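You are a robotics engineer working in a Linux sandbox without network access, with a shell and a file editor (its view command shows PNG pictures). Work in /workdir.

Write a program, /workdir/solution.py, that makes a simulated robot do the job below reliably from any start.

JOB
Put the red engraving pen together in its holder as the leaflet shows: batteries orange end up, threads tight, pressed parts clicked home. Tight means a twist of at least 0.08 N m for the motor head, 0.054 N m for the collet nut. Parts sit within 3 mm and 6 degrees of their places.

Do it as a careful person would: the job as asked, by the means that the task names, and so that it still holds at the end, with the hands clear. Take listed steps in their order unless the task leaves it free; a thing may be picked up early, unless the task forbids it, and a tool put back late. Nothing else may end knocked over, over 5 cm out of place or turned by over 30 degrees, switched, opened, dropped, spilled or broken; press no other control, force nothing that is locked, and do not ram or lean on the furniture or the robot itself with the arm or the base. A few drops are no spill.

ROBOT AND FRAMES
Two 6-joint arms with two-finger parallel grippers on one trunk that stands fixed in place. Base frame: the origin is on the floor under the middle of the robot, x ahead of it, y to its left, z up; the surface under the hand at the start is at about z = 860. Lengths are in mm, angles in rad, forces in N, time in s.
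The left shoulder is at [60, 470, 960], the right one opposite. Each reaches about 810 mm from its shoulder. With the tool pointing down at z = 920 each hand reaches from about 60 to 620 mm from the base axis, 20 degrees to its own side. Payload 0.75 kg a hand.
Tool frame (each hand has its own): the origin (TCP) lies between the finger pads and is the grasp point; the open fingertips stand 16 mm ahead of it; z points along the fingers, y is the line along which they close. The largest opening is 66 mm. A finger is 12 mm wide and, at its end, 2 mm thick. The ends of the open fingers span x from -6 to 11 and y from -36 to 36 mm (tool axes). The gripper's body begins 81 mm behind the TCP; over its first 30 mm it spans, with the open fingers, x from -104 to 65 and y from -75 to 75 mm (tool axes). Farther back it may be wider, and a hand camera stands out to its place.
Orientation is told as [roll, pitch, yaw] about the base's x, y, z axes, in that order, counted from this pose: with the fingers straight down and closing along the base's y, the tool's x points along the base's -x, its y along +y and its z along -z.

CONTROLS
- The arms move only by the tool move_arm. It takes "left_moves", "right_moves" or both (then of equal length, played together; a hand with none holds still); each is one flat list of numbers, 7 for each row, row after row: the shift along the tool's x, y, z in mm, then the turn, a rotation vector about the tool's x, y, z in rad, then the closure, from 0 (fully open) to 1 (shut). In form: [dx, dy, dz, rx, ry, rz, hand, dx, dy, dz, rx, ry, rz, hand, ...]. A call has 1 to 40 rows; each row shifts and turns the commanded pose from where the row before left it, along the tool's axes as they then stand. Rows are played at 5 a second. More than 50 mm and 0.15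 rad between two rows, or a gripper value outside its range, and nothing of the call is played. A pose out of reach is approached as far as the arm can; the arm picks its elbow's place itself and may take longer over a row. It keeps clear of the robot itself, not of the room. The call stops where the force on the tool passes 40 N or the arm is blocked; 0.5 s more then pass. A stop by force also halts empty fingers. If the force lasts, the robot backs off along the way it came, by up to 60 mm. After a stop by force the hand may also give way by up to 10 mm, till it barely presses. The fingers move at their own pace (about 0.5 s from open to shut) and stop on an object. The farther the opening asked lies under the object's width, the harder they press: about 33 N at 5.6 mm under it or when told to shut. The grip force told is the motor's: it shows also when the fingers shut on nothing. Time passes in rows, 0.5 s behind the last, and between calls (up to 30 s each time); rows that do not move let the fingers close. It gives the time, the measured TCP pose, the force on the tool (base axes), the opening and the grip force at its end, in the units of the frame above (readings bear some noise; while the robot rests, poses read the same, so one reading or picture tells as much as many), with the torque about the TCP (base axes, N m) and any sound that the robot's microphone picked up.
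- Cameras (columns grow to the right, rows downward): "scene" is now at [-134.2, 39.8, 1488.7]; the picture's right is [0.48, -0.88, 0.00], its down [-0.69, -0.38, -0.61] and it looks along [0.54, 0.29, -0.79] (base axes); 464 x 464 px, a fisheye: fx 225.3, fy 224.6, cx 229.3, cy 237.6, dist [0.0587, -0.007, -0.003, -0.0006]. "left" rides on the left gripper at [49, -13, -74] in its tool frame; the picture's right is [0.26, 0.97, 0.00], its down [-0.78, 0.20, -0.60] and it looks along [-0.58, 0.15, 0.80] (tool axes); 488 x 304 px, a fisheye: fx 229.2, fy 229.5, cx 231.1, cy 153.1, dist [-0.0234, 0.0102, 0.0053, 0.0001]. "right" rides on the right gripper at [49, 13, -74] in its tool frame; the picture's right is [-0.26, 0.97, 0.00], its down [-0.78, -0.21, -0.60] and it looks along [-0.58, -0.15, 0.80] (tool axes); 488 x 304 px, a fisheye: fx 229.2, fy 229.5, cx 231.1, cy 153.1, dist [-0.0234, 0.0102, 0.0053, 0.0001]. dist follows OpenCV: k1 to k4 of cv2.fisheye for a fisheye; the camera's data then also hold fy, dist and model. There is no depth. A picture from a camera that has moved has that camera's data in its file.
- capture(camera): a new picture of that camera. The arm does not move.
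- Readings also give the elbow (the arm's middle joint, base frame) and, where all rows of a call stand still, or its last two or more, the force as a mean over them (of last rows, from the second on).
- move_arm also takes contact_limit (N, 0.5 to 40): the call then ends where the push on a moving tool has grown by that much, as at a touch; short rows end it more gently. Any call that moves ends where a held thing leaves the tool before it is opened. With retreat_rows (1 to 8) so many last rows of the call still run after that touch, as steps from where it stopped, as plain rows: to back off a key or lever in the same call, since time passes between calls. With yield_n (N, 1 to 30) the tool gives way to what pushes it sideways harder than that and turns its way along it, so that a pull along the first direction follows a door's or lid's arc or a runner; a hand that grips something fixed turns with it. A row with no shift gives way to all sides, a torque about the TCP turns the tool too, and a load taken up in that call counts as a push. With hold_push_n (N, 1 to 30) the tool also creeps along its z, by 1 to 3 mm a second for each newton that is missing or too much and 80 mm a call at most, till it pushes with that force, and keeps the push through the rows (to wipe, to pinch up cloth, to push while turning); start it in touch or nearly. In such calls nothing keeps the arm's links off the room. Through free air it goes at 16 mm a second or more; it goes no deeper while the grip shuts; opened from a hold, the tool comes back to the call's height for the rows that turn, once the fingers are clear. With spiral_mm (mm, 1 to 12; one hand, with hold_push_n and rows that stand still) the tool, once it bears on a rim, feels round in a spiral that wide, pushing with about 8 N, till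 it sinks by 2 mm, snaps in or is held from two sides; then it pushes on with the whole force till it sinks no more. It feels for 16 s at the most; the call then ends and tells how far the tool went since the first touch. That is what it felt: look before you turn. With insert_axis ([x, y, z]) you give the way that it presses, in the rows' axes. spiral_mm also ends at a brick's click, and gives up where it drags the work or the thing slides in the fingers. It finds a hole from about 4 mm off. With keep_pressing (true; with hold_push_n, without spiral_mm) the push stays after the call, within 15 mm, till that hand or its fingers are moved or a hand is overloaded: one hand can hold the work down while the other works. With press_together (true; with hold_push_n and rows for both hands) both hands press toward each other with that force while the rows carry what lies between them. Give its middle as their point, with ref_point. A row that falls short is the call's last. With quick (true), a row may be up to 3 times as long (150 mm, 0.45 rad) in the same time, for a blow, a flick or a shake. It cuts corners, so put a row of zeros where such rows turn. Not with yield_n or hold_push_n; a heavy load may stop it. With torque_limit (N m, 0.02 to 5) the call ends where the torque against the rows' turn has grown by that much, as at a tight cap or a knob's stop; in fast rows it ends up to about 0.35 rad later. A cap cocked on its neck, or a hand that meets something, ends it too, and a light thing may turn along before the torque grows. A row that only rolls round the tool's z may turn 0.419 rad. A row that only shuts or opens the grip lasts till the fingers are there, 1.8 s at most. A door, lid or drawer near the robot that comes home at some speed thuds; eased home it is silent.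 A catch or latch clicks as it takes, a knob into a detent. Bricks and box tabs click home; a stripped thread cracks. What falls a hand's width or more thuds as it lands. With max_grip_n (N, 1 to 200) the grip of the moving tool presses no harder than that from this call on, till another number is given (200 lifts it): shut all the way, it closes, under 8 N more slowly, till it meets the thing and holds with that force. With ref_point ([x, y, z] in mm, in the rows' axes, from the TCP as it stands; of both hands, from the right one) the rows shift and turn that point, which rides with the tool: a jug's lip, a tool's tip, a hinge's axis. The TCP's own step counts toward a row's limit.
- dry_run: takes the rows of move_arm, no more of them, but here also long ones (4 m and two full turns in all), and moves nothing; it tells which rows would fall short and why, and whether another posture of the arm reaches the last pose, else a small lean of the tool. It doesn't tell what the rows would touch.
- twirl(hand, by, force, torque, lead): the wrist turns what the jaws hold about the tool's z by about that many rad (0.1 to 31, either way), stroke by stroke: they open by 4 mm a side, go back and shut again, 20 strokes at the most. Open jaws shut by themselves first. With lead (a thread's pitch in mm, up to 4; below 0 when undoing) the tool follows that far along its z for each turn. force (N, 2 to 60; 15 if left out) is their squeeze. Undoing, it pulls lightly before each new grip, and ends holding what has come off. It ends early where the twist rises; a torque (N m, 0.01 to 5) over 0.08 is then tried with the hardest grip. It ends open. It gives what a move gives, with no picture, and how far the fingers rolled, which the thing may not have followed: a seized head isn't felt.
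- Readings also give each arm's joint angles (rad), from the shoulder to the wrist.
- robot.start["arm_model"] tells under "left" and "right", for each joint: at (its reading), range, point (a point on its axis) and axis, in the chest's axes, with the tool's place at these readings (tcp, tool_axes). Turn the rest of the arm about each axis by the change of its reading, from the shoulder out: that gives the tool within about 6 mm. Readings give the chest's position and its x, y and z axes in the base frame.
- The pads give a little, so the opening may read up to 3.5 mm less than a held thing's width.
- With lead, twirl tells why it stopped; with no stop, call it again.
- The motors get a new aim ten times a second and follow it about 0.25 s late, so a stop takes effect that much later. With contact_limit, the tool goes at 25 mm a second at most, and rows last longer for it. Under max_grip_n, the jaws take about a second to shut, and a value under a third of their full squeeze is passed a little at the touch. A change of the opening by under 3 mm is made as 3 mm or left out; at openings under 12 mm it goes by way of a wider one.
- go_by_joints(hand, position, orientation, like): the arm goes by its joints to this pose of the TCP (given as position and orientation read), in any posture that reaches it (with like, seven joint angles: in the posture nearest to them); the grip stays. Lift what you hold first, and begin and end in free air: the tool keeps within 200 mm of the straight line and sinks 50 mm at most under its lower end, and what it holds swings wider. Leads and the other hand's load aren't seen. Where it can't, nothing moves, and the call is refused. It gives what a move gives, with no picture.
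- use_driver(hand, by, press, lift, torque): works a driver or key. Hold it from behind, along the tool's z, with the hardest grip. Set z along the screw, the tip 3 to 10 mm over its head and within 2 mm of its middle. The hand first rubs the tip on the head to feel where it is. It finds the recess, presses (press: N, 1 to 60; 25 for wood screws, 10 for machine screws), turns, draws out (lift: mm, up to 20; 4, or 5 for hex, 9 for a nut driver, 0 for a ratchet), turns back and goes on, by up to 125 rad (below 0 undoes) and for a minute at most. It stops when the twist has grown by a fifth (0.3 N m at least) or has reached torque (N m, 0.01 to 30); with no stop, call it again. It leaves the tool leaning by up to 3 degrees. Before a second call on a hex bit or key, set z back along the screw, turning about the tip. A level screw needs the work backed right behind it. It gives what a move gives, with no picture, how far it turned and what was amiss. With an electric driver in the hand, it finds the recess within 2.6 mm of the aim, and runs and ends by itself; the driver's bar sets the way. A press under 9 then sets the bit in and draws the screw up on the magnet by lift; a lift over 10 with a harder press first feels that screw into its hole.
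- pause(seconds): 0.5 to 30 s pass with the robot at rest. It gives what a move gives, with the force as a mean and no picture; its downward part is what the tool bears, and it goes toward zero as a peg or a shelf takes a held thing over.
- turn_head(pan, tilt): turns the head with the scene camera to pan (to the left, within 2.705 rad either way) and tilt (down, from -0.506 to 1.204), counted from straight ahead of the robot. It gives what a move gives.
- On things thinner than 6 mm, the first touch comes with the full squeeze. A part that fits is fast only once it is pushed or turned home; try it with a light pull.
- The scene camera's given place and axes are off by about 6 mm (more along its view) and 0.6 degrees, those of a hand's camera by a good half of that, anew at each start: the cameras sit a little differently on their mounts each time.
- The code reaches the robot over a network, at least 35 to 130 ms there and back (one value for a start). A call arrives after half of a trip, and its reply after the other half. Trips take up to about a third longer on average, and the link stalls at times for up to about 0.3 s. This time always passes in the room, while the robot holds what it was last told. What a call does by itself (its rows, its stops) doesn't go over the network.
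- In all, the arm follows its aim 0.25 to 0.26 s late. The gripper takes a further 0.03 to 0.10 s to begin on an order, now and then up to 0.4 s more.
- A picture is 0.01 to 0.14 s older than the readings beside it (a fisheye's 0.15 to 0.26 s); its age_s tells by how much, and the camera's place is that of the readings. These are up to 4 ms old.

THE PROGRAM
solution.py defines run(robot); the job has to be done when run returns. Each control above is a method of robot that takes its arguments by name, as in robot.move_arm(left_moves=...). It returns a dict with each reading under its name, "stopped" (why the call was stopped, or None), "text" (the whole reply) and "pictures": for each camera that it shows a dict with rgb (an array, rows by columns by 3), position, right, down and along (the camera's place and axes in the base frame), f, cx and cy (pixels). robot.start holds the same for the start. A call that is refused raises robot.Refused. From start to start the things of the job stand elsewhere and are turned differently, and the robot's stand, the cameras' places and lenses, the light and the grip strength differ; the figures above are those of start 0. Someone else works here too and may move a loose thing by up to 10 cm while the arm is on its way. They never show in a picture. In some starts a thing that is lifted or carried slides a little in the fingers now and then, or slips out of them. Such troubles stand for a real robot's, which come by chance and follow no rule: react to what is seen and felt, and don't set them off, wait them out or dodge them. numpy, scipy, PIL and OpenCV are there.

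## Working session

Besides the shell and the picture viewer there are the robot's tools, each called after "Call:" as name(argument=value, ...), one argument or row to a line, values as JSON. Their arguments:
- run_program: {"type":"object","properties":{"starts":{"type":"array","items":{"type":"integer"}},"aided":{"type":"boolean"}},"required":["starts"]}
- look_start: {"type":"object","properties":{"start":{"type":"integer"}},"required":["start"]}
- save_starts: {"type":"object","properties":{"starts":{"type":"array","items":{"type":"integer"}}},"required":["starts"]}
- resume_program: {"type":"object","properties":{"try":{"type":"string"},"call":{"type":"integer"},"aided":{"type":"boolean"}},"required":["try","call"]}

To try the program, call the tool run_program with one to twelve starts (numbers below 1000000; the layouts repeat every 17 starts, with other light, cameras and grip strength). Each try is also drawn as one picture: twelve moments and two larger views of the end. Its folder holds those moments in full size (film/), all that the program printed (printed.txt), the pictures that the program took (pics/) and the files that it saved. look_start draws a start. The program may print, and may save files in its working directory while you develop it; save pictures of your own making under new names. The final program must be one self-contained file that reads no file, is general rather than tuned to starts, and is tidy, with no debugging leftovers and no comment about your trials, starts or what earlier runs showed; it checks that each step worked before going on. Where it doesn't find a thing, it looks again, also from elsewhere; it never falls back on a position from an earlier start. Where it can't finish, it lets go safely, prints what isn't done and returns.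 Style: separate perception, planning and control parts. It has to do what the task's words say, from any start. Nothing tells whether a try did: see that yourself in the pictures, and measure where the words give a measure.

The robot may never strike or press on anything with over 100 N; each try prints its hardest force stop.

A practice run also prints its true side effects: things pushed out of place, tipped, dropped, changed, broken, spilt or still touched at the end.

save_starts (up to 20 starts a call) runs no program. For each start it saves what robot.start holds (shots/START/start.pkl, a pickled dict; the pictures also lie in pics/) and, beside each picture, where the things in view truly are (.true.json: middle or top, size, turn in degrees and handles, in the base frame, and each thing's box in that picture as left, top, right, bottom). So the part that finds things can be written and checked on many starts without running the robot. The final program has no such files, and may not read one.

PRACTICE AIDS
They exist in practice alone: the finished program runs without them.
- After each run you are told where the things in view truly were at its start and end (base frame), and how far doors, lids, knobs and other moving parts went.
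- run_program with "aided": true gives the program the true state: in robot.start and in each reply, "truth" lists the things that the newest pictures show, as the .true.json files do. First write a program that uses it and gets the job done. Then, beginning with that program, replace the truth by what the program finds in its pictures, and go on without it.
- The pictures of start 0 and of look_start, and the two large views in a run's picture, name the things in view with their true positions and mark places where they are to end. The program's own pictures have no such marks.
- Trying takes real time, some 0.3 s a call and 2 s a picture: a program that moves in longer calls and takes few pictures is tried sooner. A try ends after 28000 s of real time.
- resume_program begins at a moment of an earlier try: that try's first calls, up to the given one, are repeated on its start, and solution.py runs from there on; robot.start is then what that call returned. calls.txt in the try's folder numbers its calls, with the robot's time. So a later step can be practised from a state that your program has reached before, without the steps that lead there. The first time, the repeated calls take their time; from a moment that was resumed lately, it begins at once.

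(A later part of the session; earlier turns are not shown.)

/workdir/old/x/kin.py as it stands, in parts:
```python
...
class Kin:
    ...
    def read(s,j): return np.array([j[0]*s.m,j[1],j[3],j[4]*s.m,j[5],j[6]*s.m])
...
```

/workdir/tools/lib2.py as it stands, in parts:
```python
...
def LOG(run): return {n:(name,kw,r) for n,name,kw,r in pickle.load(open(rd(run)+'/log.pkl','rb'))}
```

Call:
run_program(
  starts=[132,142,143,144,145,146,147,148,149,150,151,152],
  aided=true,
)

```text
start 132: the program ran to its end; ended at 1428 s after 979 calls; force stops 0; side effects: none; picture: runs/065_start132/film.png
truly, at the start (base frame, mm): battery barrel middle [383.0, 34.0, 917.0], turned -90.0 degrees; battery middle [383.0, 89.0, 891.0], turned -90.0 degrees; battery middle [328.0, 89.0, 891.0], turned -90.0 degrees; rubber grip sleeve middle [456.0, -201.0, 872.0], turned 97.0 degrees; motor head middle [380.0, -152.0, 902.0], turned -90.0 degrees; nose ring middle [275.0, -5.0, 873.0], turned -90.0 degrees; yellow-banded burr middle [295.0, -152.0, 893.0], turned -90.0 degrees; collet nut middle [271.0, 52.0, 877.0], turned -90.0 degrees; clear guard cap middle [321.0, -233.0, 878.0], turned -53.0 degrees; assembly holder middle [355.0, -60.0, 890.0], turned -90.0 degrees; pen parts board middle [335.0, -60.0, 872.0], turned -90.0 degrees; polishing cloth middle [335.0, 246.0, 861.0], its own corners [[236.0, 353.0, 861.0], [225.0, 159.0, 861.0], [422.0, 146.0, 862.0], [433.0, 340.0, 862.0]], 100% lying open; leaf stencil middle [530.0, 35.0, 860.0], turned -92.0 degrees; heart stencil middle [530.0, -235.0, 860.0], turned -94.0 degrees; diamond stencil middle [535.0, -100.0, 860.0], turned -88.0 degrees; silver polish tin lid middle [505.0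, 250.0, 879.0], turned -90.0 degrees
truly, at the end (base frame, mm): battery barrel middle [355.0, -61.0, 929.0], turned -95.0 degrees; rubber grip sleeve middle [355.0, -61.0, 997.0], turned 22.0 degrees; motor head middle [355.0, -61.0, 1000.0], turned -65.0 degrees; nose ring middle [355.0, -61.0, 1016.0], turned -87.0 degrees; yellow-banded burr middle [355.0, -61.0, 1041.0], turned -108.0 degrees; collet nut middle [355.0, -61.0, 1029.0], turned -113.0 degrees; clear guard cap middle [355.0, -61.0, 1043.0], turned -18.0 degrees; polishing cloth middle [335.0, 246.0, 861.0], its own corners [[236.0, 353.0, 861.0], [225.0, 159.0, 861.0], [422.0, 146.0, 862.0], [433.0, 340.0, 862.0]], 100% lying open; engraving pen leaflet middle [322.0, -509.0, 993.0], turned -90.0 degrees; assembly holder middle [355.0, -61.0, 890.0], turned -94.0 degrees; silver polish tin lid middle [505.0, 250.0, 879.0], turned -90.0 degrees; silver polish tin middle [505.0, 250.0, 870.0], turned -90.0 degrees; pen parts board middle [335.0, -60.0, 872.0], turned -90.0 degrees; heart stencil middle [530.0, -235.0, 860.0], turned -94.0 degrees; star stencil middle [535.0, -370.0, 860.0], turned -87.0 degrees; slate coaster middle [518.0, -540.0, 862.0], turned -92.0 degrees
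truly, parts that move: top left drawer unit drawer slides from 0 (shut) to 475 (open) mm: 0 at the start, 0 to 0 on the way, 0 at the end; second left drawer unit drawer slides from 0 (shut) to 475 (open) mm: 0 at the start, 0 to 0 on the way, 0 at the end

start 142: the program ran to its end; ended at 1211 s after 855 calls; force stops 0; side effects: none; picture: runs/065_start142/film.png
truly, at the start (base frame, mm): battery barrel middle [383.0, 34.0, 917.0], turned -90.0 degrees; battery middle [383.0, 89.0, 891.0], turned -90.0 degrees; battery middle [328.0, 89.0, 891.0], turned -90.0 degrees; rubber grip sleeve middle [338.0, -229.0, 883.0], turned 145.0 degrees; motor head middle [380.0, -152.0, 902.0], turned -90.0 degrees; nose ring middle [275.0, -5.0, 873.0], turned -90.0 degrees; yellow-banded burr middle [295.0, -152.0, 893.0], turned -90.0 degrees; collet nut middle [271.0, 52.0, 877.0], turned -90.0 degrees; clear guard cap middle [223.0, -217.0, 870.0], turned 92.0 degrees; pen parts board middle [335.0, -60.0, 872.0], turned -90.0 degrees; assembly holder middle [355.0, -60.0, 890.0], turned -90.0 degrees; heart stencil middle [530.0, -235.0, 860.0], turned -94.0 degrees; engraving pen leaflet middle [324.0, -505.0, 993.0], turned -91.0 degrees; polishing cloth middle [335.0, 246.0, 861.0], its own corners [[236.0, 353.0, 861.0], [225.0, 159.0, 861.0], [422.0, 146.0, 862.0], [433.0, 340.0, 862.0]], 100% lying open; star stencil middle [535.0, -370.0, 860.0], turned -87.0 degrees; diamond stencil middle [535.0, -100.0, 860.0], turned -88.0 degrees
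truly, at the end (base frame, mm): battery barrel middle [355.0, -60.0, 929.0], turned -93.0 degrees; rubber grip sleeve middle [356.0, -59.0, 997.0], turned -137.0 degrees; motor head middle [355.0, -60.0, 1000.0], turned -53.0 degrees; nose ring middle [355.0, -60.0, 1016.0], turned -92.0 degrees; yellow-banded burr middle [355.0, -60.0, 1041.0], turned -102.0 degrees; collet nut middle [355.0, -60.0, 1029.0], turned -116.0 degrees; clear guard cap middle [355.0, -60.0, 1043.0], turned -133.0 degrees; polishing cloth middle [335.0, 246.0, 861.0], its own corners [[236.0, 353.0, 861.0], [225.0, 159.0, 861.0], [422.0, 146.0, 862.0], [433.0, 340.0, 862.0]], 100% lying open; engraving pen leaflet middle [324.0, -505.0, 993.0], turned -91.0 degrees; silver polish tin lid middle [505.0, 250.0, 879.0], turned -90.0 degrees; assembly holder middle [355.0, -60.0, 890.0], turned -90.0 degrees; silver polish tin middle [505.0, 250.0, 870.0], turned -90.0 degrees; pen parts board middle [335.0, -60.0, 872.0], turned -90.0 degrees; heart stencil middle [530.0, -235.0, 860.0], turned -94.0 degrees; star stencil middle [535.0, -370.0, 860.0], turned -87.0 degrees; slate coaster middle [518.0, -540.0, 862.0], turned -92.0 degrees
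truly, parts that move: top left drawer unit drawer slides from 0 (shut) to 475 (open) mm: 0 at the start, 0 to 0 on the way, 0 at the end; second left drawer unit drawer slides from 0 (shut) to 475 (open) mm: 0 at the start, 0 to 0 on the way, 0 at the end

start 143: the program ran to its end; ended at 1229 s after 847 calls; force stops 0; side effects: none; picture: runs/065_start143/film.png
truly, at the start (base frame, mm): battery barrel middle [433.0, 134.0, 917.0], turned -90.0 degrees; battery middle [433.0, 189.0, 891.0], turned -90.0 degrees; battery middle [378.0, 189.0, 891.0], turned -90.0 degrees; rubber grip sleeve middle [430.0, -113.0, 883.0], turned -90.0 degrees; motor head middle [430.0, -52.0, 902.0], turned -90.0 degrees; nose ring middle [325.0, 95.0, 873.0], turned -90.0 degrees; collet nut middle [321.0, 152.0, 877.0], turned -90.0 degrees; clear guard cap middle [268.0, -131.0, 870.0], turned 79.0 degrees; assembly holder middle [405.0, 40.0, 890.0], turned -90.0 degrees; pen parts board middle [385.0, 40.0, 872.0], turned -90.0 degrees; engraving pen leaflet middle [397.0, -396.0, 993.0], turned -88.0 degrees; polishing cloth middle [385.0, 346.0, 861.0], its own corners [[286.0, 453.0, 861.0], [275.0, 259.0, 861.0], [472.0, 246.0, 862.0], [483.0, 440.0, 862.0]], 100% lying open; heart stencil middle [580.0, -135.0, 860.0], turned -94.0 degrees; leaf stencil middle [580.0, 135.0, 860.0], turned -92.0 degrees; diamond stencil middle [585.0, 0.0, 860.0], turned -88.0 degrees; star stencil middle [585.0, -270.0, 860.0], turned -87.0 degrees
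truly, at the end (base frame, mm): battery barrel middle [405.0, 39.0, 929.0], turned -93.0 degrees; rubber grip sleeve middle [405.0, 39.0, 997.0], turned -74.0 degrees; motor head middle [405.0, 39.0, 1000.0], turned -55.0 degrees; nose ring middle [405.0, 39.0, 1016.0], turned -114.0 degrees; collet nut middle [405.0, 39.0, 1029.0], turned -103.0 degrees; clear guard cap middle [405.0, 39.0, 1043.0], turned -122.0 degrees; engraving pen leaflet middle [397.0, -396.0, 993.0], turned -88.0 degrees; polishing cloth middle [385.0, 346.0, 861.0], its own corners [[286.0, 453.0, 861.0], [275.0, 259.0, 861.0], [472.0, 246.0, 862.0], [483.0, 440.0, 862.0]], 100% lying open; pen parts board middle [385.0, 39.0, 872.0], turned -90.0 degrees; assembly holder middle [405.0, 39.0, 890.0], turned -90.0 degrees; silver polish tin lid middle [555.0, 350.0, 879.0], turned -90.0 degrees; silver polish tin middle [555.0, 350.0, 870.0], turned -90.0 degrees; star stencil middle [585.0, -270.0, 860.0], turned -87.0 degrees; slate coaster middle [568.0, -440.0, 862.0], turned -92.0 degrees
truly, parts that move: top left drawer unit drawer slides from 0 (shut) to 475 (open) mm: 0 at the start, 0 to 0 on the way, 0 at the end; second left drawer unit drawer slides from 0 (shut) to 475 (open) mm: 0 at the start, 0 to 0 on the way, 0 at the end

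start 144: the program ran to its end; ended at 1214 s after 815 calls; force stops 0; side effects: none; picture: runs/065_start144/film.png
truly, at the start (base frame, mm): battery barrel middle [483.0, 34.0, 917.0], turned -90.0 degrees; battery middle [483.0, 89.0, 891.0], turned -90.0 degrees; battery middle [428.0, 89.0, 891.0], turned -90.0 degrees; rubber grip sleeve middle [403.0, -260.0, 873.0], turned 178.0 degrees; motor head middle [480.0, -152.0, 902.0], turned -90.0 degrees; nose ring middle [375.0, -5.0, 873.0], turned -90.0 degrees; collet nut middle [371.0, 52.0, 877.0], turned -90.0 degrees; clear guard cap middle [325.0, -193.0, 874.0], turned -140.0 degrees; pen parts board middle [435.0, -60.0, 872.0], turned -90.0 degrees; assembly holder middle [455.0, -60.0, 890.0], turned -90.0 degrees; engraving pen leaflet middle [448.0, -496.0, 993.0], turned -90.0 degrees; polishing cloth middle [435.0, 246.0, 861.0], its own corners [[336.0, 353.0, 861.0], [325.0, 159.0, 861.0], [522.0, 146.0, 862.0], [533.0, 340.0, 862.0]], 100% lying open; heart stencil middle [630.0, -235.0, 860.0], turned -94.0 degrees; star stencil middle [635.0, -370.0, 860.0], turned -87.0 degrees; diamond stencil middle [635.0, -100.0, 860.0], turned -88.0 degrees; leaf stencil middle [630.0, 35.0, 860.0], turned -92.0 degrees
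truly, at the end (base frame, mm): battery barrel middle [454.0, -61.0, 929.0], turned 172.0 degrees; rubber grip sleeve middle [454.0, -61.0, 997.0], turned 123.0 degrees; motor head middle [454.0, -61.0, 1000.0], turned -68.0 degrees; nose ring middle [454.0, -61.0, 1016.0], turned -98.0 degrees; yellow-banded burr middle [454.0, -61.0, 1041.0], turned -46.0 degrees; collet nut middle [454.0, -61.0, 1029.0], turned -126.0 degrees; clear guard cap middle [454.0, -61.0, 1043.0], turned -122.0 degrees; polishing cloth middle [435.0, 246.0, 861.0], its own corners [[336.0, 353.0, 861.0], [325.0, 159.0, 861.0], [522.0, 146.0, 862.0], [533.0, 340.0, 862.0]], 100% lying open; engraving pen leaflet middle [448.0, -496.0, 993.0], turned -90.0 degrees; assembly holder middle [454.0, -61.0, 890.0], turned -95.0 degrees; pen parts board middle [435.0, -60.0, 872.0], turned -90.0 degrees; silver polish tin lid middle [605.0, 250.0, 879.0], turned -90.0 degrees; silver polish tin middle [605.0, 250.0, 870.0], turned -90.0 degrees
truly, parts that move: top left drawer unit drawer slides from 0 (shut) to 475 (open) mm: 0 at the start, 0 to 0 on the way, 0 at the end; second left drawer unit drawer slides from 0 (shut) to 475 (open) mm: 0 at the start, 0 to 0 on the way, 0 at the end

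start 145: the program ran to its end; ended at 1307 s after 873 calls; force stops 0; side effects: none; picture: runs/065_start145/film.png
truly, at the start (base frame, mm): battery barrel middle [433.0, 34.0, 917.0], turned -90.0 degrees; battery middle [433.0, 89.0, 891.0], turned -90.0 degrees; battery middle [378.0, 89.0, 891.0], turned -90.0 degrees; rubber grip sleeve middle [355.0, -260.0, 872.0], turned 2.0 degrees; motor head middle [430.0, -152.0, 902.0], turned -90.0 degrees; nose ring middle [325.0, -5.0, 873.0], turned -90.0 degrees; yellow-banded burr middle [345.0, -152.0, 893.0], turned -90.0 degrees; collet nut middle [321.0, 52.0, 877.0], turned -90.0 degrees; clear guard cap middle [307.0, -208.0, 878.0], turned -94.0 degrees; pen parts board middle [385.0, -60.0, 872.0], turned -90.0 degrees; assembly holder middle [405.0, -60.0, 890.0], turned -90.0 degrees; polishing cloth middle [385.0, 246.0, 861.0], its own corners [[286.0, 353.0, 861.0], [275.0, 159.0, 861.0], [472.0, 146.0, 862.0], [483.0, 340.0, 862.0]], 100% lying open; leaf stencil middle [580.0, 35.0, 860.0], turned -92.0 degrees; engraving pen leaflet middle [382.0, -516.0, 993.0], turned -85.0 degrees; silver polish tin lid middle [555.0, 250.0, 879.0], turned -90.0 degrees; heart stencil middle [580.0, -235.0, 860.0], turned -94.0 degrees
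truly, at the end (base frame, mm): battery barrel middle [405.0, -62.0, 929.0], turned 170.0 degrees; rubber grip sleeve middle [405.0, -62.0, 997.0], turned -11.0 degrees; motor head middle [405.0, -62.0, 1000.0], turned -71.0 degrees; nose ring middle [405.0, -62.0, 1016.0], turned -90.0 degrees; collet nut middle [405.0, -62.0, 1029.0], turned -101.0 degrees; clear guard cap middle [405.0, -62.0, 1043.0], turned -127.0 degrees; polishing cloth middle [385.0, 246.0, 861.0], its own corners [[286.0, 353.0, 861.0], [275.0, 159.0, 861.0], [472.0, 146.0, 862.0], [483.0, 340.0, 862.0]], 100% lying open; engraving pen leaflet middle [382.0, -516.0, 993.0], turned -85.0 degrees; assembly holder middle [405.0, -62.0, 890.0], turned -98.0 degrees; pen parts board middle [385.0, -60.0, 872.0], turned -90.0 degrees; silver polish tin lid middle [555.0, 250.0, 879.0], turned -90.0 degrees; silver polish tin middle [555.0, 250.0, 870.0], turned -90.0 degrees; heart stencil middle [580.0, -235.0, 860.0], turned -94.0 degrees; star stencil middle [585.0, -370.0, 860.0], turned -87.0 degrees
truly, parts that move: top left drawer unit drawer slides from 0 (shut) to 475 (open) mm: 0 at the start, 0 to 0 on the way, 0 at the end; second left drawer unit drawer slides from 0 (shut) to 475 (open) mm: 0 at the start, 0 to 0 on the way, 0 at the end

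start 146: the program ran to its end; ended at 1310 s after 941 calls; force stops 0; side effects: none; picture: runs/065_start146/film.png
truly, at the start (base frame, mm): battery barrel middle [383.0, 134.0, 917.0], turned -90.0 degrees; battery middle [383.0, 189.0, 891.0], turned -90.0 degrees; battery middle [328.0, 189.0, 891.0], turned -90.0 degrees; rubber grip sleeve middle [453.0, -101.0, 872.0], turned 88.0 degrees; motor head middle [380.0, -52.0, 902.0], turned -90.0 degrees; nose ring middle [275.0, 95.0, 873.0], turned -90.0 degrees; yellow-banded burr middle [295.0, -52.0, 893.0], turned -90.0 degrees; collet nut middle [271.0, 152.0, 877.0], turned -90.0 degrees; clear guard cap middle [345.0, -124.0, 879.0], turned -34.0 degrees; assembly holder middle [355.0, 40.0, 890.0], turned -90.0 degrees; pen parts board middle [335.0, 40.0, 872.0], turned -90.0 degrees; polishing cloth middle [335.0, 346.0, 861.0], its own corners [[236.0, 453.0, 861.0], [225.0, 259.0, 861.0], [422.0, 246.0, 862.0], [433.0, 440.0, 862.0]], 100% lying open; heart stencil middle [530.0, -135.0, 860.0], turned -94.0 degrees; engraving pen leaflet middle [332.0, -402.0, 993.0], turned -88.0 degrees; diamond stencil middle [535.0, 0.0, 860.0], turned -88.0 degrees; leaf stencil middle [530.0, 135.0, 860.0], turned -92.0 degrees
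truly, at the end (base frame, mm): battery barrel middle [354.0, 41.0, 929.0], turned 174.0 degrees; rubber grip sleeve middle [354.0, 40.0, 997.0], turned -24.0 degrees; motor head middle [354.0, 41.0, 1000.0], turned -65.0 degrees; nose ring middle [354.0, 40.0, 1016.0], turned -94.0 degrees; yellow-banded burr middle [354.0, 40.0, 1041.0], turned -108.0 degrees; collet nut middle [354.0, 40.0, 1029.0], turned -95.0 degrees; clear guard cap middle [354.0, 40.0, 1043.0], turned 85.0 degrees; engraving pen leaflet middle [332.0, -402.0, 993.0], turned -88.0 degrees; polishing cloth middle [335.0, 346.0, 861.0], its own corners [[236.0, 453.0, 861.0], [225.0, 259.0, 861.0], [422.0, 246.0, 862.0], [433.0, 440.0, 862.0]], 100% lying open; pen parts board middle [335.0, 40.0, 872.0], turned -90.0 degrees; silver polish tin lid middle [505.0, 350.0, 879.0], turned -90.0 degrees; silver polish tin middle [505.0, 350.0, 870.0], turned -90.0 degrees; assembly holder middle [354.0, 41.0, 890.0], turned -93.0 degrees; star stencil middle [535.0, -270.0, 860.0], turned -87.0 degrees; slate coaster middle [518.0, -440.0, 862.0], turned -92.0 degrees; leaf stencil middle [530.0, 135.0, 860.0], turned -92.0 degrees
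truly, parts that move: top left drawer unit drawer slides from 0 (shut) to 475 (open) mm: 0 at the start, 0 to 0 on the way, 0 at the end; second left drawer unit drawer slides from 0 (shut) to 475 (open) mm: 0 at the start, 0 to 0 on the way, 0 at the end

start 147: the program ran to its end; ended at 1178 s after 832 calls; force stops 0; side effects: none; picture: runs/065_start147/film.png
truly, at the start (base frame, mm): battery barrel middle [483.0, 184.0, 917.0], turned -90.0 degrees; battery middle [483.0, 239.0, 891.0], turned -90.0 degrees; battery middle [428.0, 239.0, 891.0], turned -90.0 degrees; rubber grip sleeve middle [435.0, -41.0, 883.0], turned -43.0 degrees; motor head middle [480.0, -2.0, 902.0], turned -90.0 degrees; nose ring middle [375.0, 145.0, 873.0], turned -90.0 degrees; collet nut middle [371.0, 202.0, 877.0], turned -90.0 degrees; clear guard cap middle [554.0, -67.0, 870.0], turned -118.0 degrees; pen parts board middle [435.0, 90.0, 872.0], turned -90.0 degrees; assembly holder middle [455.0, 90.0, 890.0], turned -90.0 degrees; engraving pen leaflet middle [430.0, -366.0, 993.0], turned -94.0 degrees; polishing cloth middle [435.0, 396.0, 861.0], its own corners [[336.0, 503.0, 861.0], [325.0, 309.0, 861.0], [522.0, 296.0, 862.0], [533.0, 490.0, 862.0]], 100% lying open; leaf stencil middle [630.0, 185.0, 860.0], turned -92.0 degrees; diamond stencil middle [635.0, 50.0, 860.0], turned -88.0 degrees; top left drawer unit drawer middle [553.0, 185.0, 744.0], slid to 0.0 (shut 0.0, open 475.0); heart stencil middle [630.0, -85.0, 860.0], turned -94.0 degrees
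truly, at the end (base frame, mm): battery barrel middle [455.0, 90.0, 929.0], turned 176.0 degrees; rubber grip sleeve middle [455.0, 90.0, 997.0], turned -59.0 degrees; motor head middle [455.0, 90.0, 1000.0], turned -135.0 degrees; nose ring middle [455.0, 90.0, 1016.0], turned -91.0 degrees; collet nut middle [455.0, 90.0, 1029.0], turned -66.0 degrees; clear guard cap middle [455.0, 90.0, 1043.0], turned 127.0 degrees; engraving pen leaflet middle [430.0, -366.0, 993.0], turned -94.0 degrees; polishing cloth middle [435.0, 396.0, 861.0], its own corners [[336.0, 503.0, 861.0], [325.0, 309.0, 861.0], [522.0, 296.0, 862.0], [533.0, 490.0, 862.0]], 100% lying open; pen parts board middle [435.0, 90.0, 872.0], turned -90.0 degrees; assembly holder middle [455.0, 90.0, 890.0], turned -90.0 degrees; silver polish tin lid middle [605.0, 400.0, 879.0], turned -90.0 degrees; silver polish tin middle [605.0, 400.0, 870.0], turned -90.0 degrees
truly, parts that move: top left drawer unit drawer slides from 0 (shut) to 475 (open) mm: 0 at the start, 0 to 0 on the way, 0 at the end; second left drawer unit drawer slides from 0 (shut) to 475 (open) mm: 0 at the start, 0 to 0 on the way, 0 at the end

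start 148: the program ran to its end; ended at 1259 s after 838 calls; force stops 0; side effects: none; picture: runs/065_start148/film.png
truly, at the start (base frame, mm): battery barrel middle [433.0, 184.0, 917.0], turned -90.0 degrees; battery middle [433.0, 239.0, 891.0], turned -90.0 degrees; battery middle [378.0, 239.0, 891.0], turned -90.0 degrees; rubber grip sleeve middle [459.0, -76.0, 883.0], turned 148.0 degrees; motor head middle [430.0, -2.0, 902.0], turned -90.0 degrees; nose ring middle [325.0, 145.0, 873.0], turned -90.0 degrees; collet nut middle [321.0, 202.0, 877.0], turned -90.0 degrees; clear guard cap middle [306.0, -81.0, 878.0], turned 45.0 degrees; pen parts board middle [385.0, 90.0, 872.0], turned -90.0 degrees; assembly holder middle [405.0, 90.0, 890.0], turned -90.0 degrees; engraving pen leaflet middle [364.0, -347.0, 993.0], turned -90.0 degrees; polishing cloth middle [385.0, 396.0, 861.0], its own corners [[286.0, 503.0, 861.0], [275.0, 309.0, 861.0], [472.0, 296.0, 862.0], [483.0, 490.0, 862.0]], 100% lying open; heart stencil middle [580.0, -85.0, 860.0], turned -94.0 degrees; leaf stencil middle [580.0, 185.0, 860.0], turned -92.0 degrees; diamond stencil middle [585.0, 50.0, 860.0], turned -88.0 degrees; silver polish tin lid middle [555.0, 400.0, 879.0], turned -90.0 degrees
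truly, at the end (base frame, mm): battery barrel middle [405.0, 90.0, 929.0], turned 178.0 degrees; rubber grip sleeve middle [405.0, 90.0, 997.0], turned 162.0 degrees; motor head middle [405.0, 90.0, 1000.0], turned -63.0 degrees; nose ring middle [405.0, 90.0, 1016.0], turned -90.0 degrees; yellow-banded burr middle [405.0, 90.0, 1041.0], turned -113.0 degrees; collet nut middle [405.0, 90.0, 1029.0], turned -92.0 degrees; clear guard cap middle [405.0, 90.0, 1043.0], turned 156.0 degrees; engraving pen leaflet middle [364.0, -347.0, 993.0], turned -90.0 degrees; polishing cloth middle [385.0, 396.0, 861.0], its own corners [[286.0, 503.0, 861.0], [275.0, 309.0, 861.0], [472.0, 296.0, 862.0], [483.0, 490.0, 862.0]], 100% lying open; pen parts board middle [385.0, 90.0, 872.0], turned -90.0 degrees; assembly holder middle [405.0, 90.0, 890.0], turned -91.0 degrees; silver polish tin lid middle [555.0, 400.0, 879.0], turned -90.0 degrees; silver polish tin middle [555.0, 400.0, 870.0], turned -90.0 degrees; slate coaster middle [568.0, -390.0, 862.0], turned -92.0 degrees; star stencil middle [585.0, -220.0, 860.0], turned -87.0 degrees; leaf stencil middle [580.0, 185.0, 860.0], turned -92.0 degrees
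truly, parts that move: top left drawer unit drawer slides from 0 (shut) to 475 (open) mm: 0 at the start, 0 to 0 on the way, 0 at the end; second left drawer unit drawer slides from 0 (shut) to 475 (open) mm: 0 at the start, 0 to 0 on the way, 0 at the end

start 149: the program ran to its end; ended at 1294 s after 903 calls; force stops 0; side effects: none; picture: runs/065_start149/film.png
truly, at the start (base frame, mm): battery barrel middle [383.0, 34.0, 917.0], turned -90.0 degrees; battery middle [383.0, 89.0, 891.0], turned -90.0 degrees; battery middle [328.0, 89.0, 891.0], turned -90.0 degrees; rubber grip sleeve middle [456.0, -201.0, 872.0], turned 97.0 degrees; motor head middle [380.0, -152.0, 902.0], turned -90.0 degrees; nose ring middle [275.0, -5.0, 873.0], turned -90.0 degrees; yellow-banded burr middle [295.0, -152.0, 893.0], turned -90.0 degrees; collet nut middle [271.0, 52.0, 877.0], turned -90.0 degrees; clear guard cap middle [321.0, -233.0, 878.0], turned -53.0 degrees; pen parts board middle [335.0, -60.0, 872.0], turned -90.0 degrees; assembly holder middle [355.0, -60.0, 890.0], turned -90.0 degrees; heart stencil middle [530.0, -235.0, 860.0], turned -94.0 degrees; polishing cloth middle [335.0, 246.0, 861.0], its own corners [[236.0, 353.0, 861.0], [225.0, 159.0, 861.0], [422.0, 146.0, 862.0], [433.0, 340.0, 862.0]], 100% lying open; engraving pen leaflet middle [322.0, -509.0, 993.0], turned -90.0 degrees; diamond stencil middle [535.0, -100.0, 860.0], turned -88.0 degrees; star stencil middle [535.0, -370.0, 860.0], turned -87.0 degrees
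truly, at the end (base frame, mm): battery barrel middle [354.0, -59.0, 929.0], turned -97.0 degrees; rubber grip sleeve middle [355.0, -59.0, 997.0], turned 17.0 degrees; motor head middle [354.0, -59.0, 1000.0], turned -56.0 degrees; nose ring middle [354.0, -59.0, 1016.0], turned -90.0 degrees; collet nut middle [354.0, -59.0, 1029.0], turned -102.0 degrees; clear guard cap middle [354.0, -59.0, 1043.0], turned -14.0 degrees; polishing cloth middle [335.0, 246.0, 861.0], its own corners [[236.0, 353.0, 861.0], [225.0, 159.0, 861.0], [422.0, 146.0, 862.0], [433.0, 340.0, 862.0]], 100% lying open; engraving pen leaflet middle [322.0, -509.0, 993.0], turned -90.0 degrees; assembly holder middle [354.0, -59.0, 890.0], turned -94.0 degrees; silver polish tin lid middle [505.0, 250.0, 879.0], turned -90.0 degrees; silver polish tin middle [505.0, 250.0, 870.0], turned -90.0 degrees; pen parts board middle [335.0, -60.0, 872.0], turned -90.0 degrees; heart stencil middle [530.0, -235.0, 860.0], turned -94.0 degrees; star stencil middle [535.0, -370.0, 860.0], turned -87.0 degrees; slate coaster middle [518.0, -540.0, 862.0], turned -92.0 degrees; diamond stencil middle [535.0, -100.0, 860.0], turned -88.0 degrees
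truly, parts that move: top left drawer unit drawer slides from 0 (shut) to 475 (open) mm: 0 at the start, 0 to 0 on the way, 0 at the end

start 150: the program ran to its end; ended at 857 s after 582 calls; force stops 5, the hardest at 40 N; side effects: ek tip is still touched; picture: runs/065_start150/film.png
truly, at the start (base frame, mm): battery barrel middle [433.0, 134.0, 917.0], turned -90.0 degrees; battery middle [433.0, 189.0, 891.0], turned -90.0 degrees; battery middle [378.0, 189.0, 891.0], turned -90.0 degrees; rubber grip sleeve middle [316.0, -91.0, 883.0], turned 90.0 degrees; motor head middle [430.0, -52.0, 902.0], turned -90.0 degrees; nose ring middle [325.0, 95.0, 873.0], turned -90.0 degrees; collet nut middle [321.0, 152.0, 877.0], turned -90.0 degrees; clear guard cap middle [302.0, -131.0, 879.0], turned -97.0 degrees; pen parts board middle [385.0, 40.0, 872.0], turned -90.0 degrees; assembly holder middle [405.0, 40.0, 890.0], turned -90.0 degrees; polishing cloth middle [385.0, 346.0, 861.0], its own corners [[286.0, 453.0, 861.0], [275.0, 259.0, 861.0], [472.0, 246.0, 862.0], [483.0, 440.0, 862.0]], 100% lying open; engraving pen leaflet middle [387.0, -384.0, 993.0], turned -90.0 degrees; heart stencil middle [580.0, -135.0, 860.0], turned -94.0 degrees; diamond stencil middle [585.0, 0.0, 860.0], turned -88.0 degrees; leaf stencil middle [580.0, 135.0, 860.0], turned -92.0 degrees; top left drawer unit drawer middle [503.0, 135.0, 744.0], slid to 0.0 (shut 0.0, open 475.0)
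truly, at the end (base frame, mm): battery barrel middle [507.0, 106.0, 932.0], turned -96.0 degrees; rubber grip sleeve middle [545.0, 102.0, 989.0], turned 80.0 degrees; motor head middle [546.0, 102.0, 992.0], turned -63.0 degrees; nose ring middle [555.0, 101.0, 1005.0], turned -90.0 degrees; yellow-banded burr middle [380.0, 1.0, 960.0], turned -101.0 degrees; clear guard cap middle [506.0, -54.0, 870.0], turned 89.0 degrees; pen parts board middle [415.0, 90.0, 920.0], turned -96.0 degrees; assembly holder middle [486.0, 109.0, 900.0], turned -96.0 degrees; engraving pen leaflet middle [387.0, -384.0, 993.0], turned -90.0 degrees; diamond stencil middle [585.0, 0.0, 860.0], turned -88.0 degrees; leaf stencil middle [580.0, 135.0, 860.0], turned -92.0 degrees; heart stencil middle [580.0, -135.0, 860.0], turned -94.0 degrees; top left drawer unit drawer middle [503.0, 135.0, 744.0], slid to 0.0 (shut 0.0, open 475.0); air plant middle [741.0, -1.0, 1011.0], turned -90.0 degrees; polishing cloth middle [386.0, 345.0, 861.0], its own corners [[286.0, 453.0, 861.0], [276.0, 258.0, 861.0], [472.0, 246.0, 862.0], [483.0, 439.0, 862.0]], 100% lying open; glass planter middle [750.0, 8.0, 917.0], turned -90.0 degrees
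truly, parts that move: top left drawer unit drawer slides from 0 (shut) to 475 (open) mm: 0 at the start, 0 to 0 on the way, 0 at the end; second left drawer unit drawer slides from 0 (shut) to 475 (open) mm: 0 at the start, 0 to 0 on the way, 0 at the end

start 151: the program ran to its end; ended at 1323 s after 927 calls; force stops 0; side effects: none; picture: runs/065_start151/film.png
truly, at the start (base frame, mm): battery barrel middle [483.0, 84.0, 917.0], turned -90.0 degrees; battery middle [483.0, 139.0, 891.0], turned -90.0 degrees; battery middle [428.0, 139.0, 891.0], turned -90.0 degrees; rubber grip sleeve middle [351.0, -168.0, 883.0], turned -92.0 degrees; motor head middle [480.0, -102.0, 902.0], turned -90.0 degrees; nose ring middle [375.0, 45.0, 873.0], turned -90.0 degrees; collet nut middle [371.0, 102.0, 877.0], turned -90.0 degrees; clear guard cap middle [313.0, -177.0, 870.0], turned -117.0 degrees; pen parts board middle [435.0, -10.0, 872.0], turned -90.0 degrees; assembly holder middle [455.0, -10.0, 890.0], turned -90.0 degrees; polishing cloth middle [435.0, 296.0, 861.0], its own corners [[336.0, 403.0, 861.0], [325.0, 209.0, 861.0], [522.0, 196.0, 862.0], [533.0, 390.0, 862.0]], 100% lying open; leaf stencil middle [630.0, 85.0, 860.0], turned -92.0 degrees; engraving pen leaflet middle [425.0, -461.0, 993.0], turned -86.0 degrees; top left drawer unit drawer middle [553.0, 85.0, 744.0], slid to 0.0 (shut 0.0, open 475.0); diamond stencil middle [635.0, -50.0, 860.0], turned -88.0 degrees; silver polish tin lid middle [605.0, 300.0, 879.0], turned -90.0 degrees
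truly, at the end (base frame, mm): battery barrel middle [454.0, -10.0, 929.0], turned 173.0 degrees; rubber grip sleeve middle [454.0, -10.0, 997.0], turned -89.0 degrees; motor head middle [454.0, -10.0, 1000.0], turned -68.0 degrees; nose ring middle [454.0, -10.0, 1016.0], turned -88.0 degrees; yellow-banded burr middle [454.0, -10.0, 1041.0], turned -87.0 degrees; collet nut middle [454.0, -10.0, 1029.0], turned -103.0 degrees; clear guard cap middle [454.0, -10.0, 1043.0], turned -106.0 degrees; engraving pen leaflet middle [425.0, -461.0, 993.0], turned -86.0 degrees; polishing cloth middle [435.0, 296.0, 861.0], its own corners [[336.0, 403.0, 861.0], [325.0, 209.0, 861.0], [522.0, 196.0, 862.0], [533.0, 390.0, 862.0]], 100% lying open; pen parts board middle [435.0, -10.0, 872.0], turned -90.0 degrees; assembly holder middle [454.0, -10.0, 890.0], turned -95.0 degrees; silver polish tin lid middle [605.0, 300.0, 879.0], turned -90.0 degrees; silver polish tin middle [605.0, 300.0, 870.0], turned -90.0 degrees
truly, parts that move: top left drawer unit drawer slides from 0 (shut) to 475 (open) mm: 0 at the start, 0 to 0 on the way, 0 at the end; second left drawer unit drawer slides from 0 (shut) to 475 (open) mm: 0 at the start, 0 to 0 on the way, 0 at the end

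start 152: the program ran to its end; ended at 1267 s after 862 calls; force stops 0; side effects: none; picture: runs/065_start152/film.png
truly, at the start (base frame, mm): battery barrel middle [433.0, 84.0, 917.0], turned -90.0 degrees; battery middle [433.0, 139.0, 891.0], turned -90.0 degrees; battery middle [378.0, 139.0, 891.0], turned -90.0 degrees; rubber grip sleeve middle [268.0, -189.0, 872.0], turned 106.0 degrees; motor head middle [430.0, -102.0, 902.0], turned -90.0 degrees; nose ring middle [325.0, 45.0, 873.0], turned -90.0 degrees; yellow-banded burr middle [345.0, -102.0, 893.0], turned -90.0 degrees; collet nut middle [321.0, 102.0, 877.0], turned -90.0 degrees; clear guard cap middle [302.0, -141.0, 879.0], turned -89.0 degrees; pen parts board middle [385.0, -10.0, 872.0], turned -90.0 degrees; assembly holder middle [405.0, -10.0, 890.0], turned -90.0 degrees; polishing cloth middle [385.0, 296.0, 861.0], its own corners [[286.0, 403.0, 861.0], [275.0, 209.0, 861.0], [472.0, 196.0, 862.0], [483.0, 390.0, 862.0]], 100% lying open; engraving pen leaflet middle [387.0, -430.0, 993.0], turned -91.0 degrees; leaf stencil middle [580.0, 85.0, 860.0], turned -92.0 degrees; heart stencil middle [580.0, -185.0, 860.0], turned -94.0 degrees; silver polish tin lid middle [555.0, 300.0, 879.0], turned -90.0 degrees
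truly, at the end (base frame, mm): battery barrel middle [405.0, -10.0, 929.0], turned -93.0 degrees; rubber grip sleeve middle [406.0, -10.0, 997.0], turned -134.0 degrees; motor head middle [406.0, -10.0, 1000.0], turned -65.0 degrees; nose ring middle [406.0, -10.0, 1016.0], turned -100.0 degrees; yellow-banded burr middle [406.0, -10.0, 1041.0], turned -91.0 degrees; collet nut middle [406.0, -10.0, 1029.0], turned -111.0 degrees; clear guard cap middle [406.0, -10.0, 1043.0], turned 101.0 degrees; engraving pen leaflet middle [387.0, -430.0, 993.0], turned -91.0 degrees; polishing cloth middle [385.0, 296.0, 861.0], its own corners [[286.0, 403.0, 861.0], [275.0, 209.0, 861.0], [472.0, 196.0, 862.0], [483.0, 390.0, 862.0]], 100% lying open; silver polish tin lid middle [555.0, 300.0, 879.0], turned -90.0 degrees; silver polish tin middle [555.0, 300.0, 870.0], turned -90.0 degrees; pen parts board middle [385.0, -10.0, 872.0], turned -90.0 degrees; assembly holder middle [406.0, -10.0, 890.0], turned -90.0 degrees; star stencil middle [585.0, -320.0, 860.0], turned -87.0 degrees; heart stencil middle [580.0, -185.0, 860.0], turned -94.0 degrees
truly, parts that move: top left drawer unit drawer slides from 0 (shut) to 475 (open) mm: 0 at the start, 0 to 0 on the way, 0 at the end; second left drawer unit drawer slides from 0 (shut) to 475 (open) mm: 0 at the start, 0 to 0 on the way, 0 at the end
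```

```bash
cd /workdir; ./pr 65_150 | sed -n '/STEP 6/,$p' | head -90
```

```text
== STEP 6 burr call 552 t=809 real 1604
552-552 grasp left t45 h-40 part-tilt 45
560-562 look burr 0.48 l:0.43/0.48[-0.9 -0.7 -1. ] mv0.9/0.2
563-563 align [0.4 -0.2 -0. ]
563-564 sink [0.4 -0.8 0. ]
564-565 set_width width 1.3
565-567 look burr 0.32 l:0.38/0.32[0.1 -0.1 0.3] mv2.1/2.5
568-568 seating t47 h-53
 ![571 go_by_joints] stopped (left hand): the force on the tool passed its limit at 40 N (the readings are from after the stop); the commanded pose is now the measured one
 TROUBLE 571 travel a move of the left arm went wrong (stopped (left hand): the force on the tool passed its limit at 40 N (the readings are from after the stop); the commanded pose is now the measure
Trouble with the burr: a move of the left arm went wrong (stopped (left hand): the force on the tool passed its limit at 40 N (the readings are from after the stop); the commanded pose is now the meas
572-572 seating t47 h-53
 ![574 go_by_joints] stopped (left hand): the force on the tool passed its limit at 40 N (the readings are from after the stop); the commanded pose is now the measured one
 TROUBLE 574 travel a move of the left arm went wrong (stopped (left hand): the force on the tool passed its limit at 40 N (the readings are from after the stop); the commanded pose is now the measure
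Trouble with the burr: a move of the left arm went wrong (stopped (left hand): the force on the tool passed its limit at 40 N (the readings are from after the stop); the commanded pose is now the meas
575-575 seating t47 h-53
 ![577 go_by_joints] stopped (left hand): the force on the tool passed its limit at 40 N (the readings are from after the stop); the commanded pose is now the measured one
 TROUBLE 577 travel a move of the left arm went wrong (stopped (left hand): the force on the tool passed its limit at 40 N (the readings are from after the stop); the commanded pose is now the measure
Trouble with the burr: a move of the left arm went wrong (stopped (left hand): the force on the tool passed its limit at 40 N (the readings are from after the stop); the commanded pose is now the meas
578-578 seating t47 h-53
 ![580 go_by_joints] stopped (left hand): the force on the tool passed its limit at 40 N (the readings are from after the stop); the commanded pose is now the measured one
 TROUBLE 580 travel a move of the left arm went wrong (stopped (left hand): the force on the tool passed its limit at 40 N (the readings are from after the stop); the commanded pose is now the measure
Trouble with the burr: a move of the left arm went wrong (stopped (left hand): the force on the tool passed its limit at 40 N (the readings are from after the stop); the commanded pose is now the meas
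580-580 seating t47 h-53
 ![582 go_by_joints] stopped (left hand): the force on the tool passed its limit at 40 N (the readings are from after the stop); the commanded pose is now the measured one
 TROUBLE 582 travel a move of the left arm went wrong (stopped (left hand): the force on the tool passed its limit at 40 N (the readings are from after the stop); the commanded pose is now the measure
Trouble with the burr: a move of the left arm went wrong (stopped (left hand): the force on the tool passed its limit at 40 N (the readings are from after the stop); the commanded pose is now the meas
Not done (too many troubles): burr, collet nut, cap
Traceback (most recent call last):
 File "solution.py", line 2238, in run
 try: main(REC)
 ~~~~^^^^^
 File "solution.py", line 2234, in main
 def main(robot): _run(robot)
 ~~~~^^^^^^^
 File "solution.py", line 2139, in run
 job.stand_back(left)
 ~~~~~~~~~~~~~~^^^^^^
 File "solution.py", line 2123, in stand_back
 self.recover(self.place.things[step.part], step, self.place.things[step.base], True)
 ~~~~~~~~~~~~^^^^^^^^^^^^^^^^^^^^^^^^^^^^^^^^^^^^^^^^^^^^^^^^^^^^^^^^^^^^^^^^^^^^^^^^
 File "solution.py", line 2180, in g
 state=before(*a,**k) if before else None; n0=REC.n if REC else 0; t0=time.process_time()
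 ~~~~~~^^^^^^^^
 File "solution.py", line 2230, in _rec
 if LIMIT[0]<0: raise RuntimeError('too many troubles')
 ^^^^^^^^^^^^^^^^^^^^^^^^^^^^^^^^^^^^^^^
RuntimeError: too many troubles

END calls 582 t=857 real 1712
 
```

View /workdir/runs/065_start150/film.png

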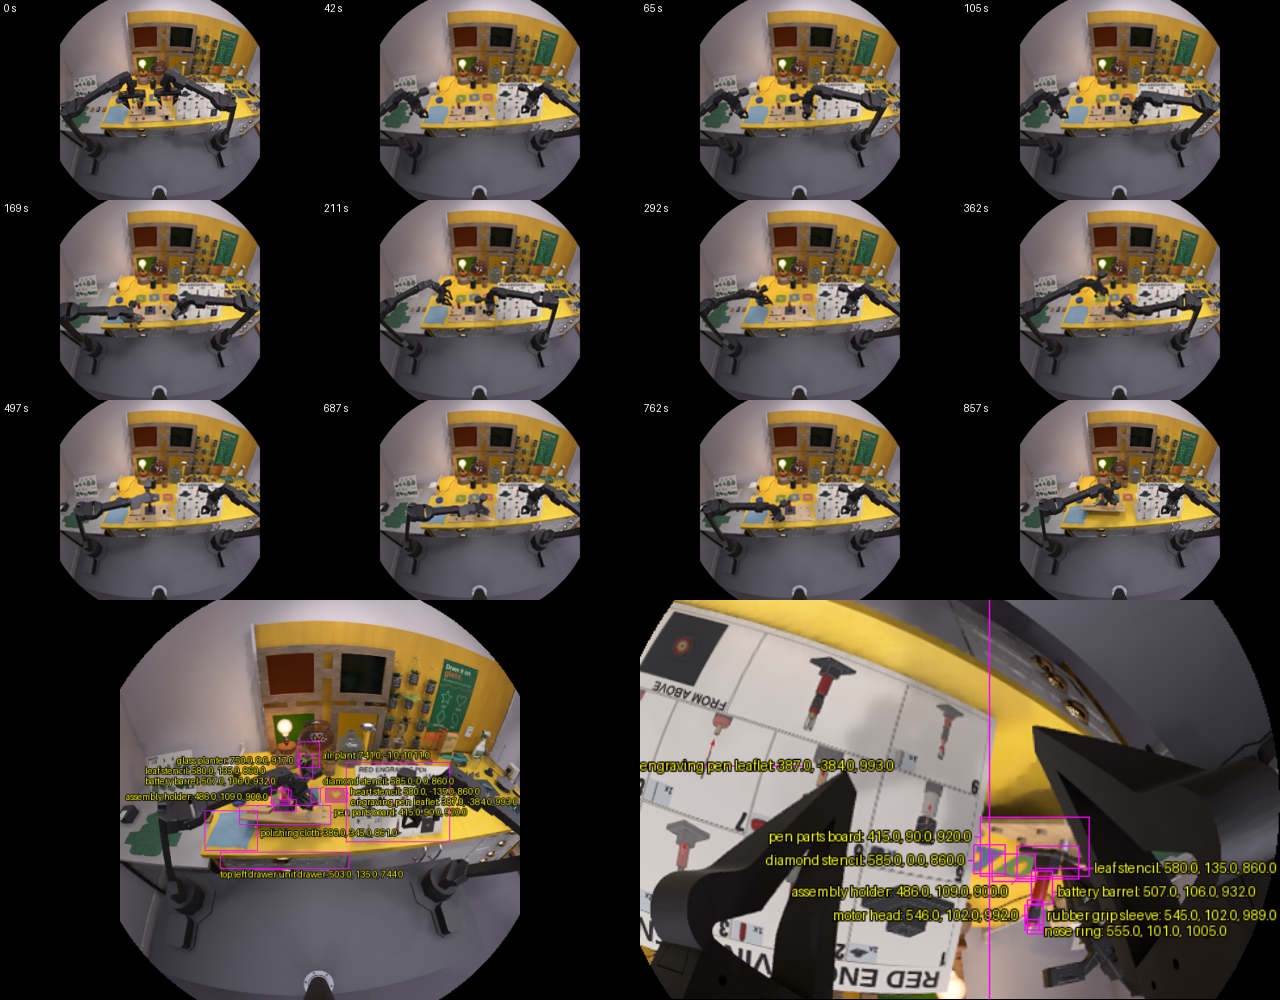

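```bash
cd /workdir; cat > tmp/t50.py <<'E'
exec(open('tools/lib2.py').read())
import sys
L=LOG(sys.argv[1])
for n in range(int(sys.argv[2]),int(sys.argv[3])):
    if n not in L: continue
    name,kw,r=L[n]
    if name in('dry_run',): continue
    h=sys.argv[4] if len(sys.argv)>4 else 'left'
    def f(k):
        v=r.get(h+'_'+k)
        return None if v is None else np.round(v,2 if k in('orientation','torque') else 1).tolist()
    rows=kw.get(h+'_moves')
    s=''
    if rows is not None:
        a=np.array(rows).reshape(-1,7); s=f"{len(a)}r sum {np.round(a[:,:3].sum(0),1)} {np.round(a[:,3:6].sum(0),2)} g{a[-1,6]:.2f} "+str({k:v for k,v in kw.items() if 'moves' not in k})
    print(n,name,s,'|',f('position'),f('orientation'),'F',f('contact_force'),'T',f('torque'),'w',f('grip_width'),f('grip_force'),r.get('stopped'))
E
python tmp/t50.py 065_start150 556 583; ls runs/065_start150/pics | tail -20
```

```text
559_left.json
559_left.png
566_left.json
566_left.png
575_left.json
575_left.png
576_right.json
576_right.png
579_left.json
579_left.png
580_right.json
580_right.png
602_left.json
602_left.png
603_right.json
603_right.png
613_left.json
613_left.png
618_left.json
618_left.pngTraceback (most recent call last):
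  File "/workdir/tmp/t50.py", line 3, in <module>
    L=LOG(sys.argv[1])
  File "<string>", line 28, in LOG
  File "<string>", line 25, in rd
IndexError: list index out of range
```

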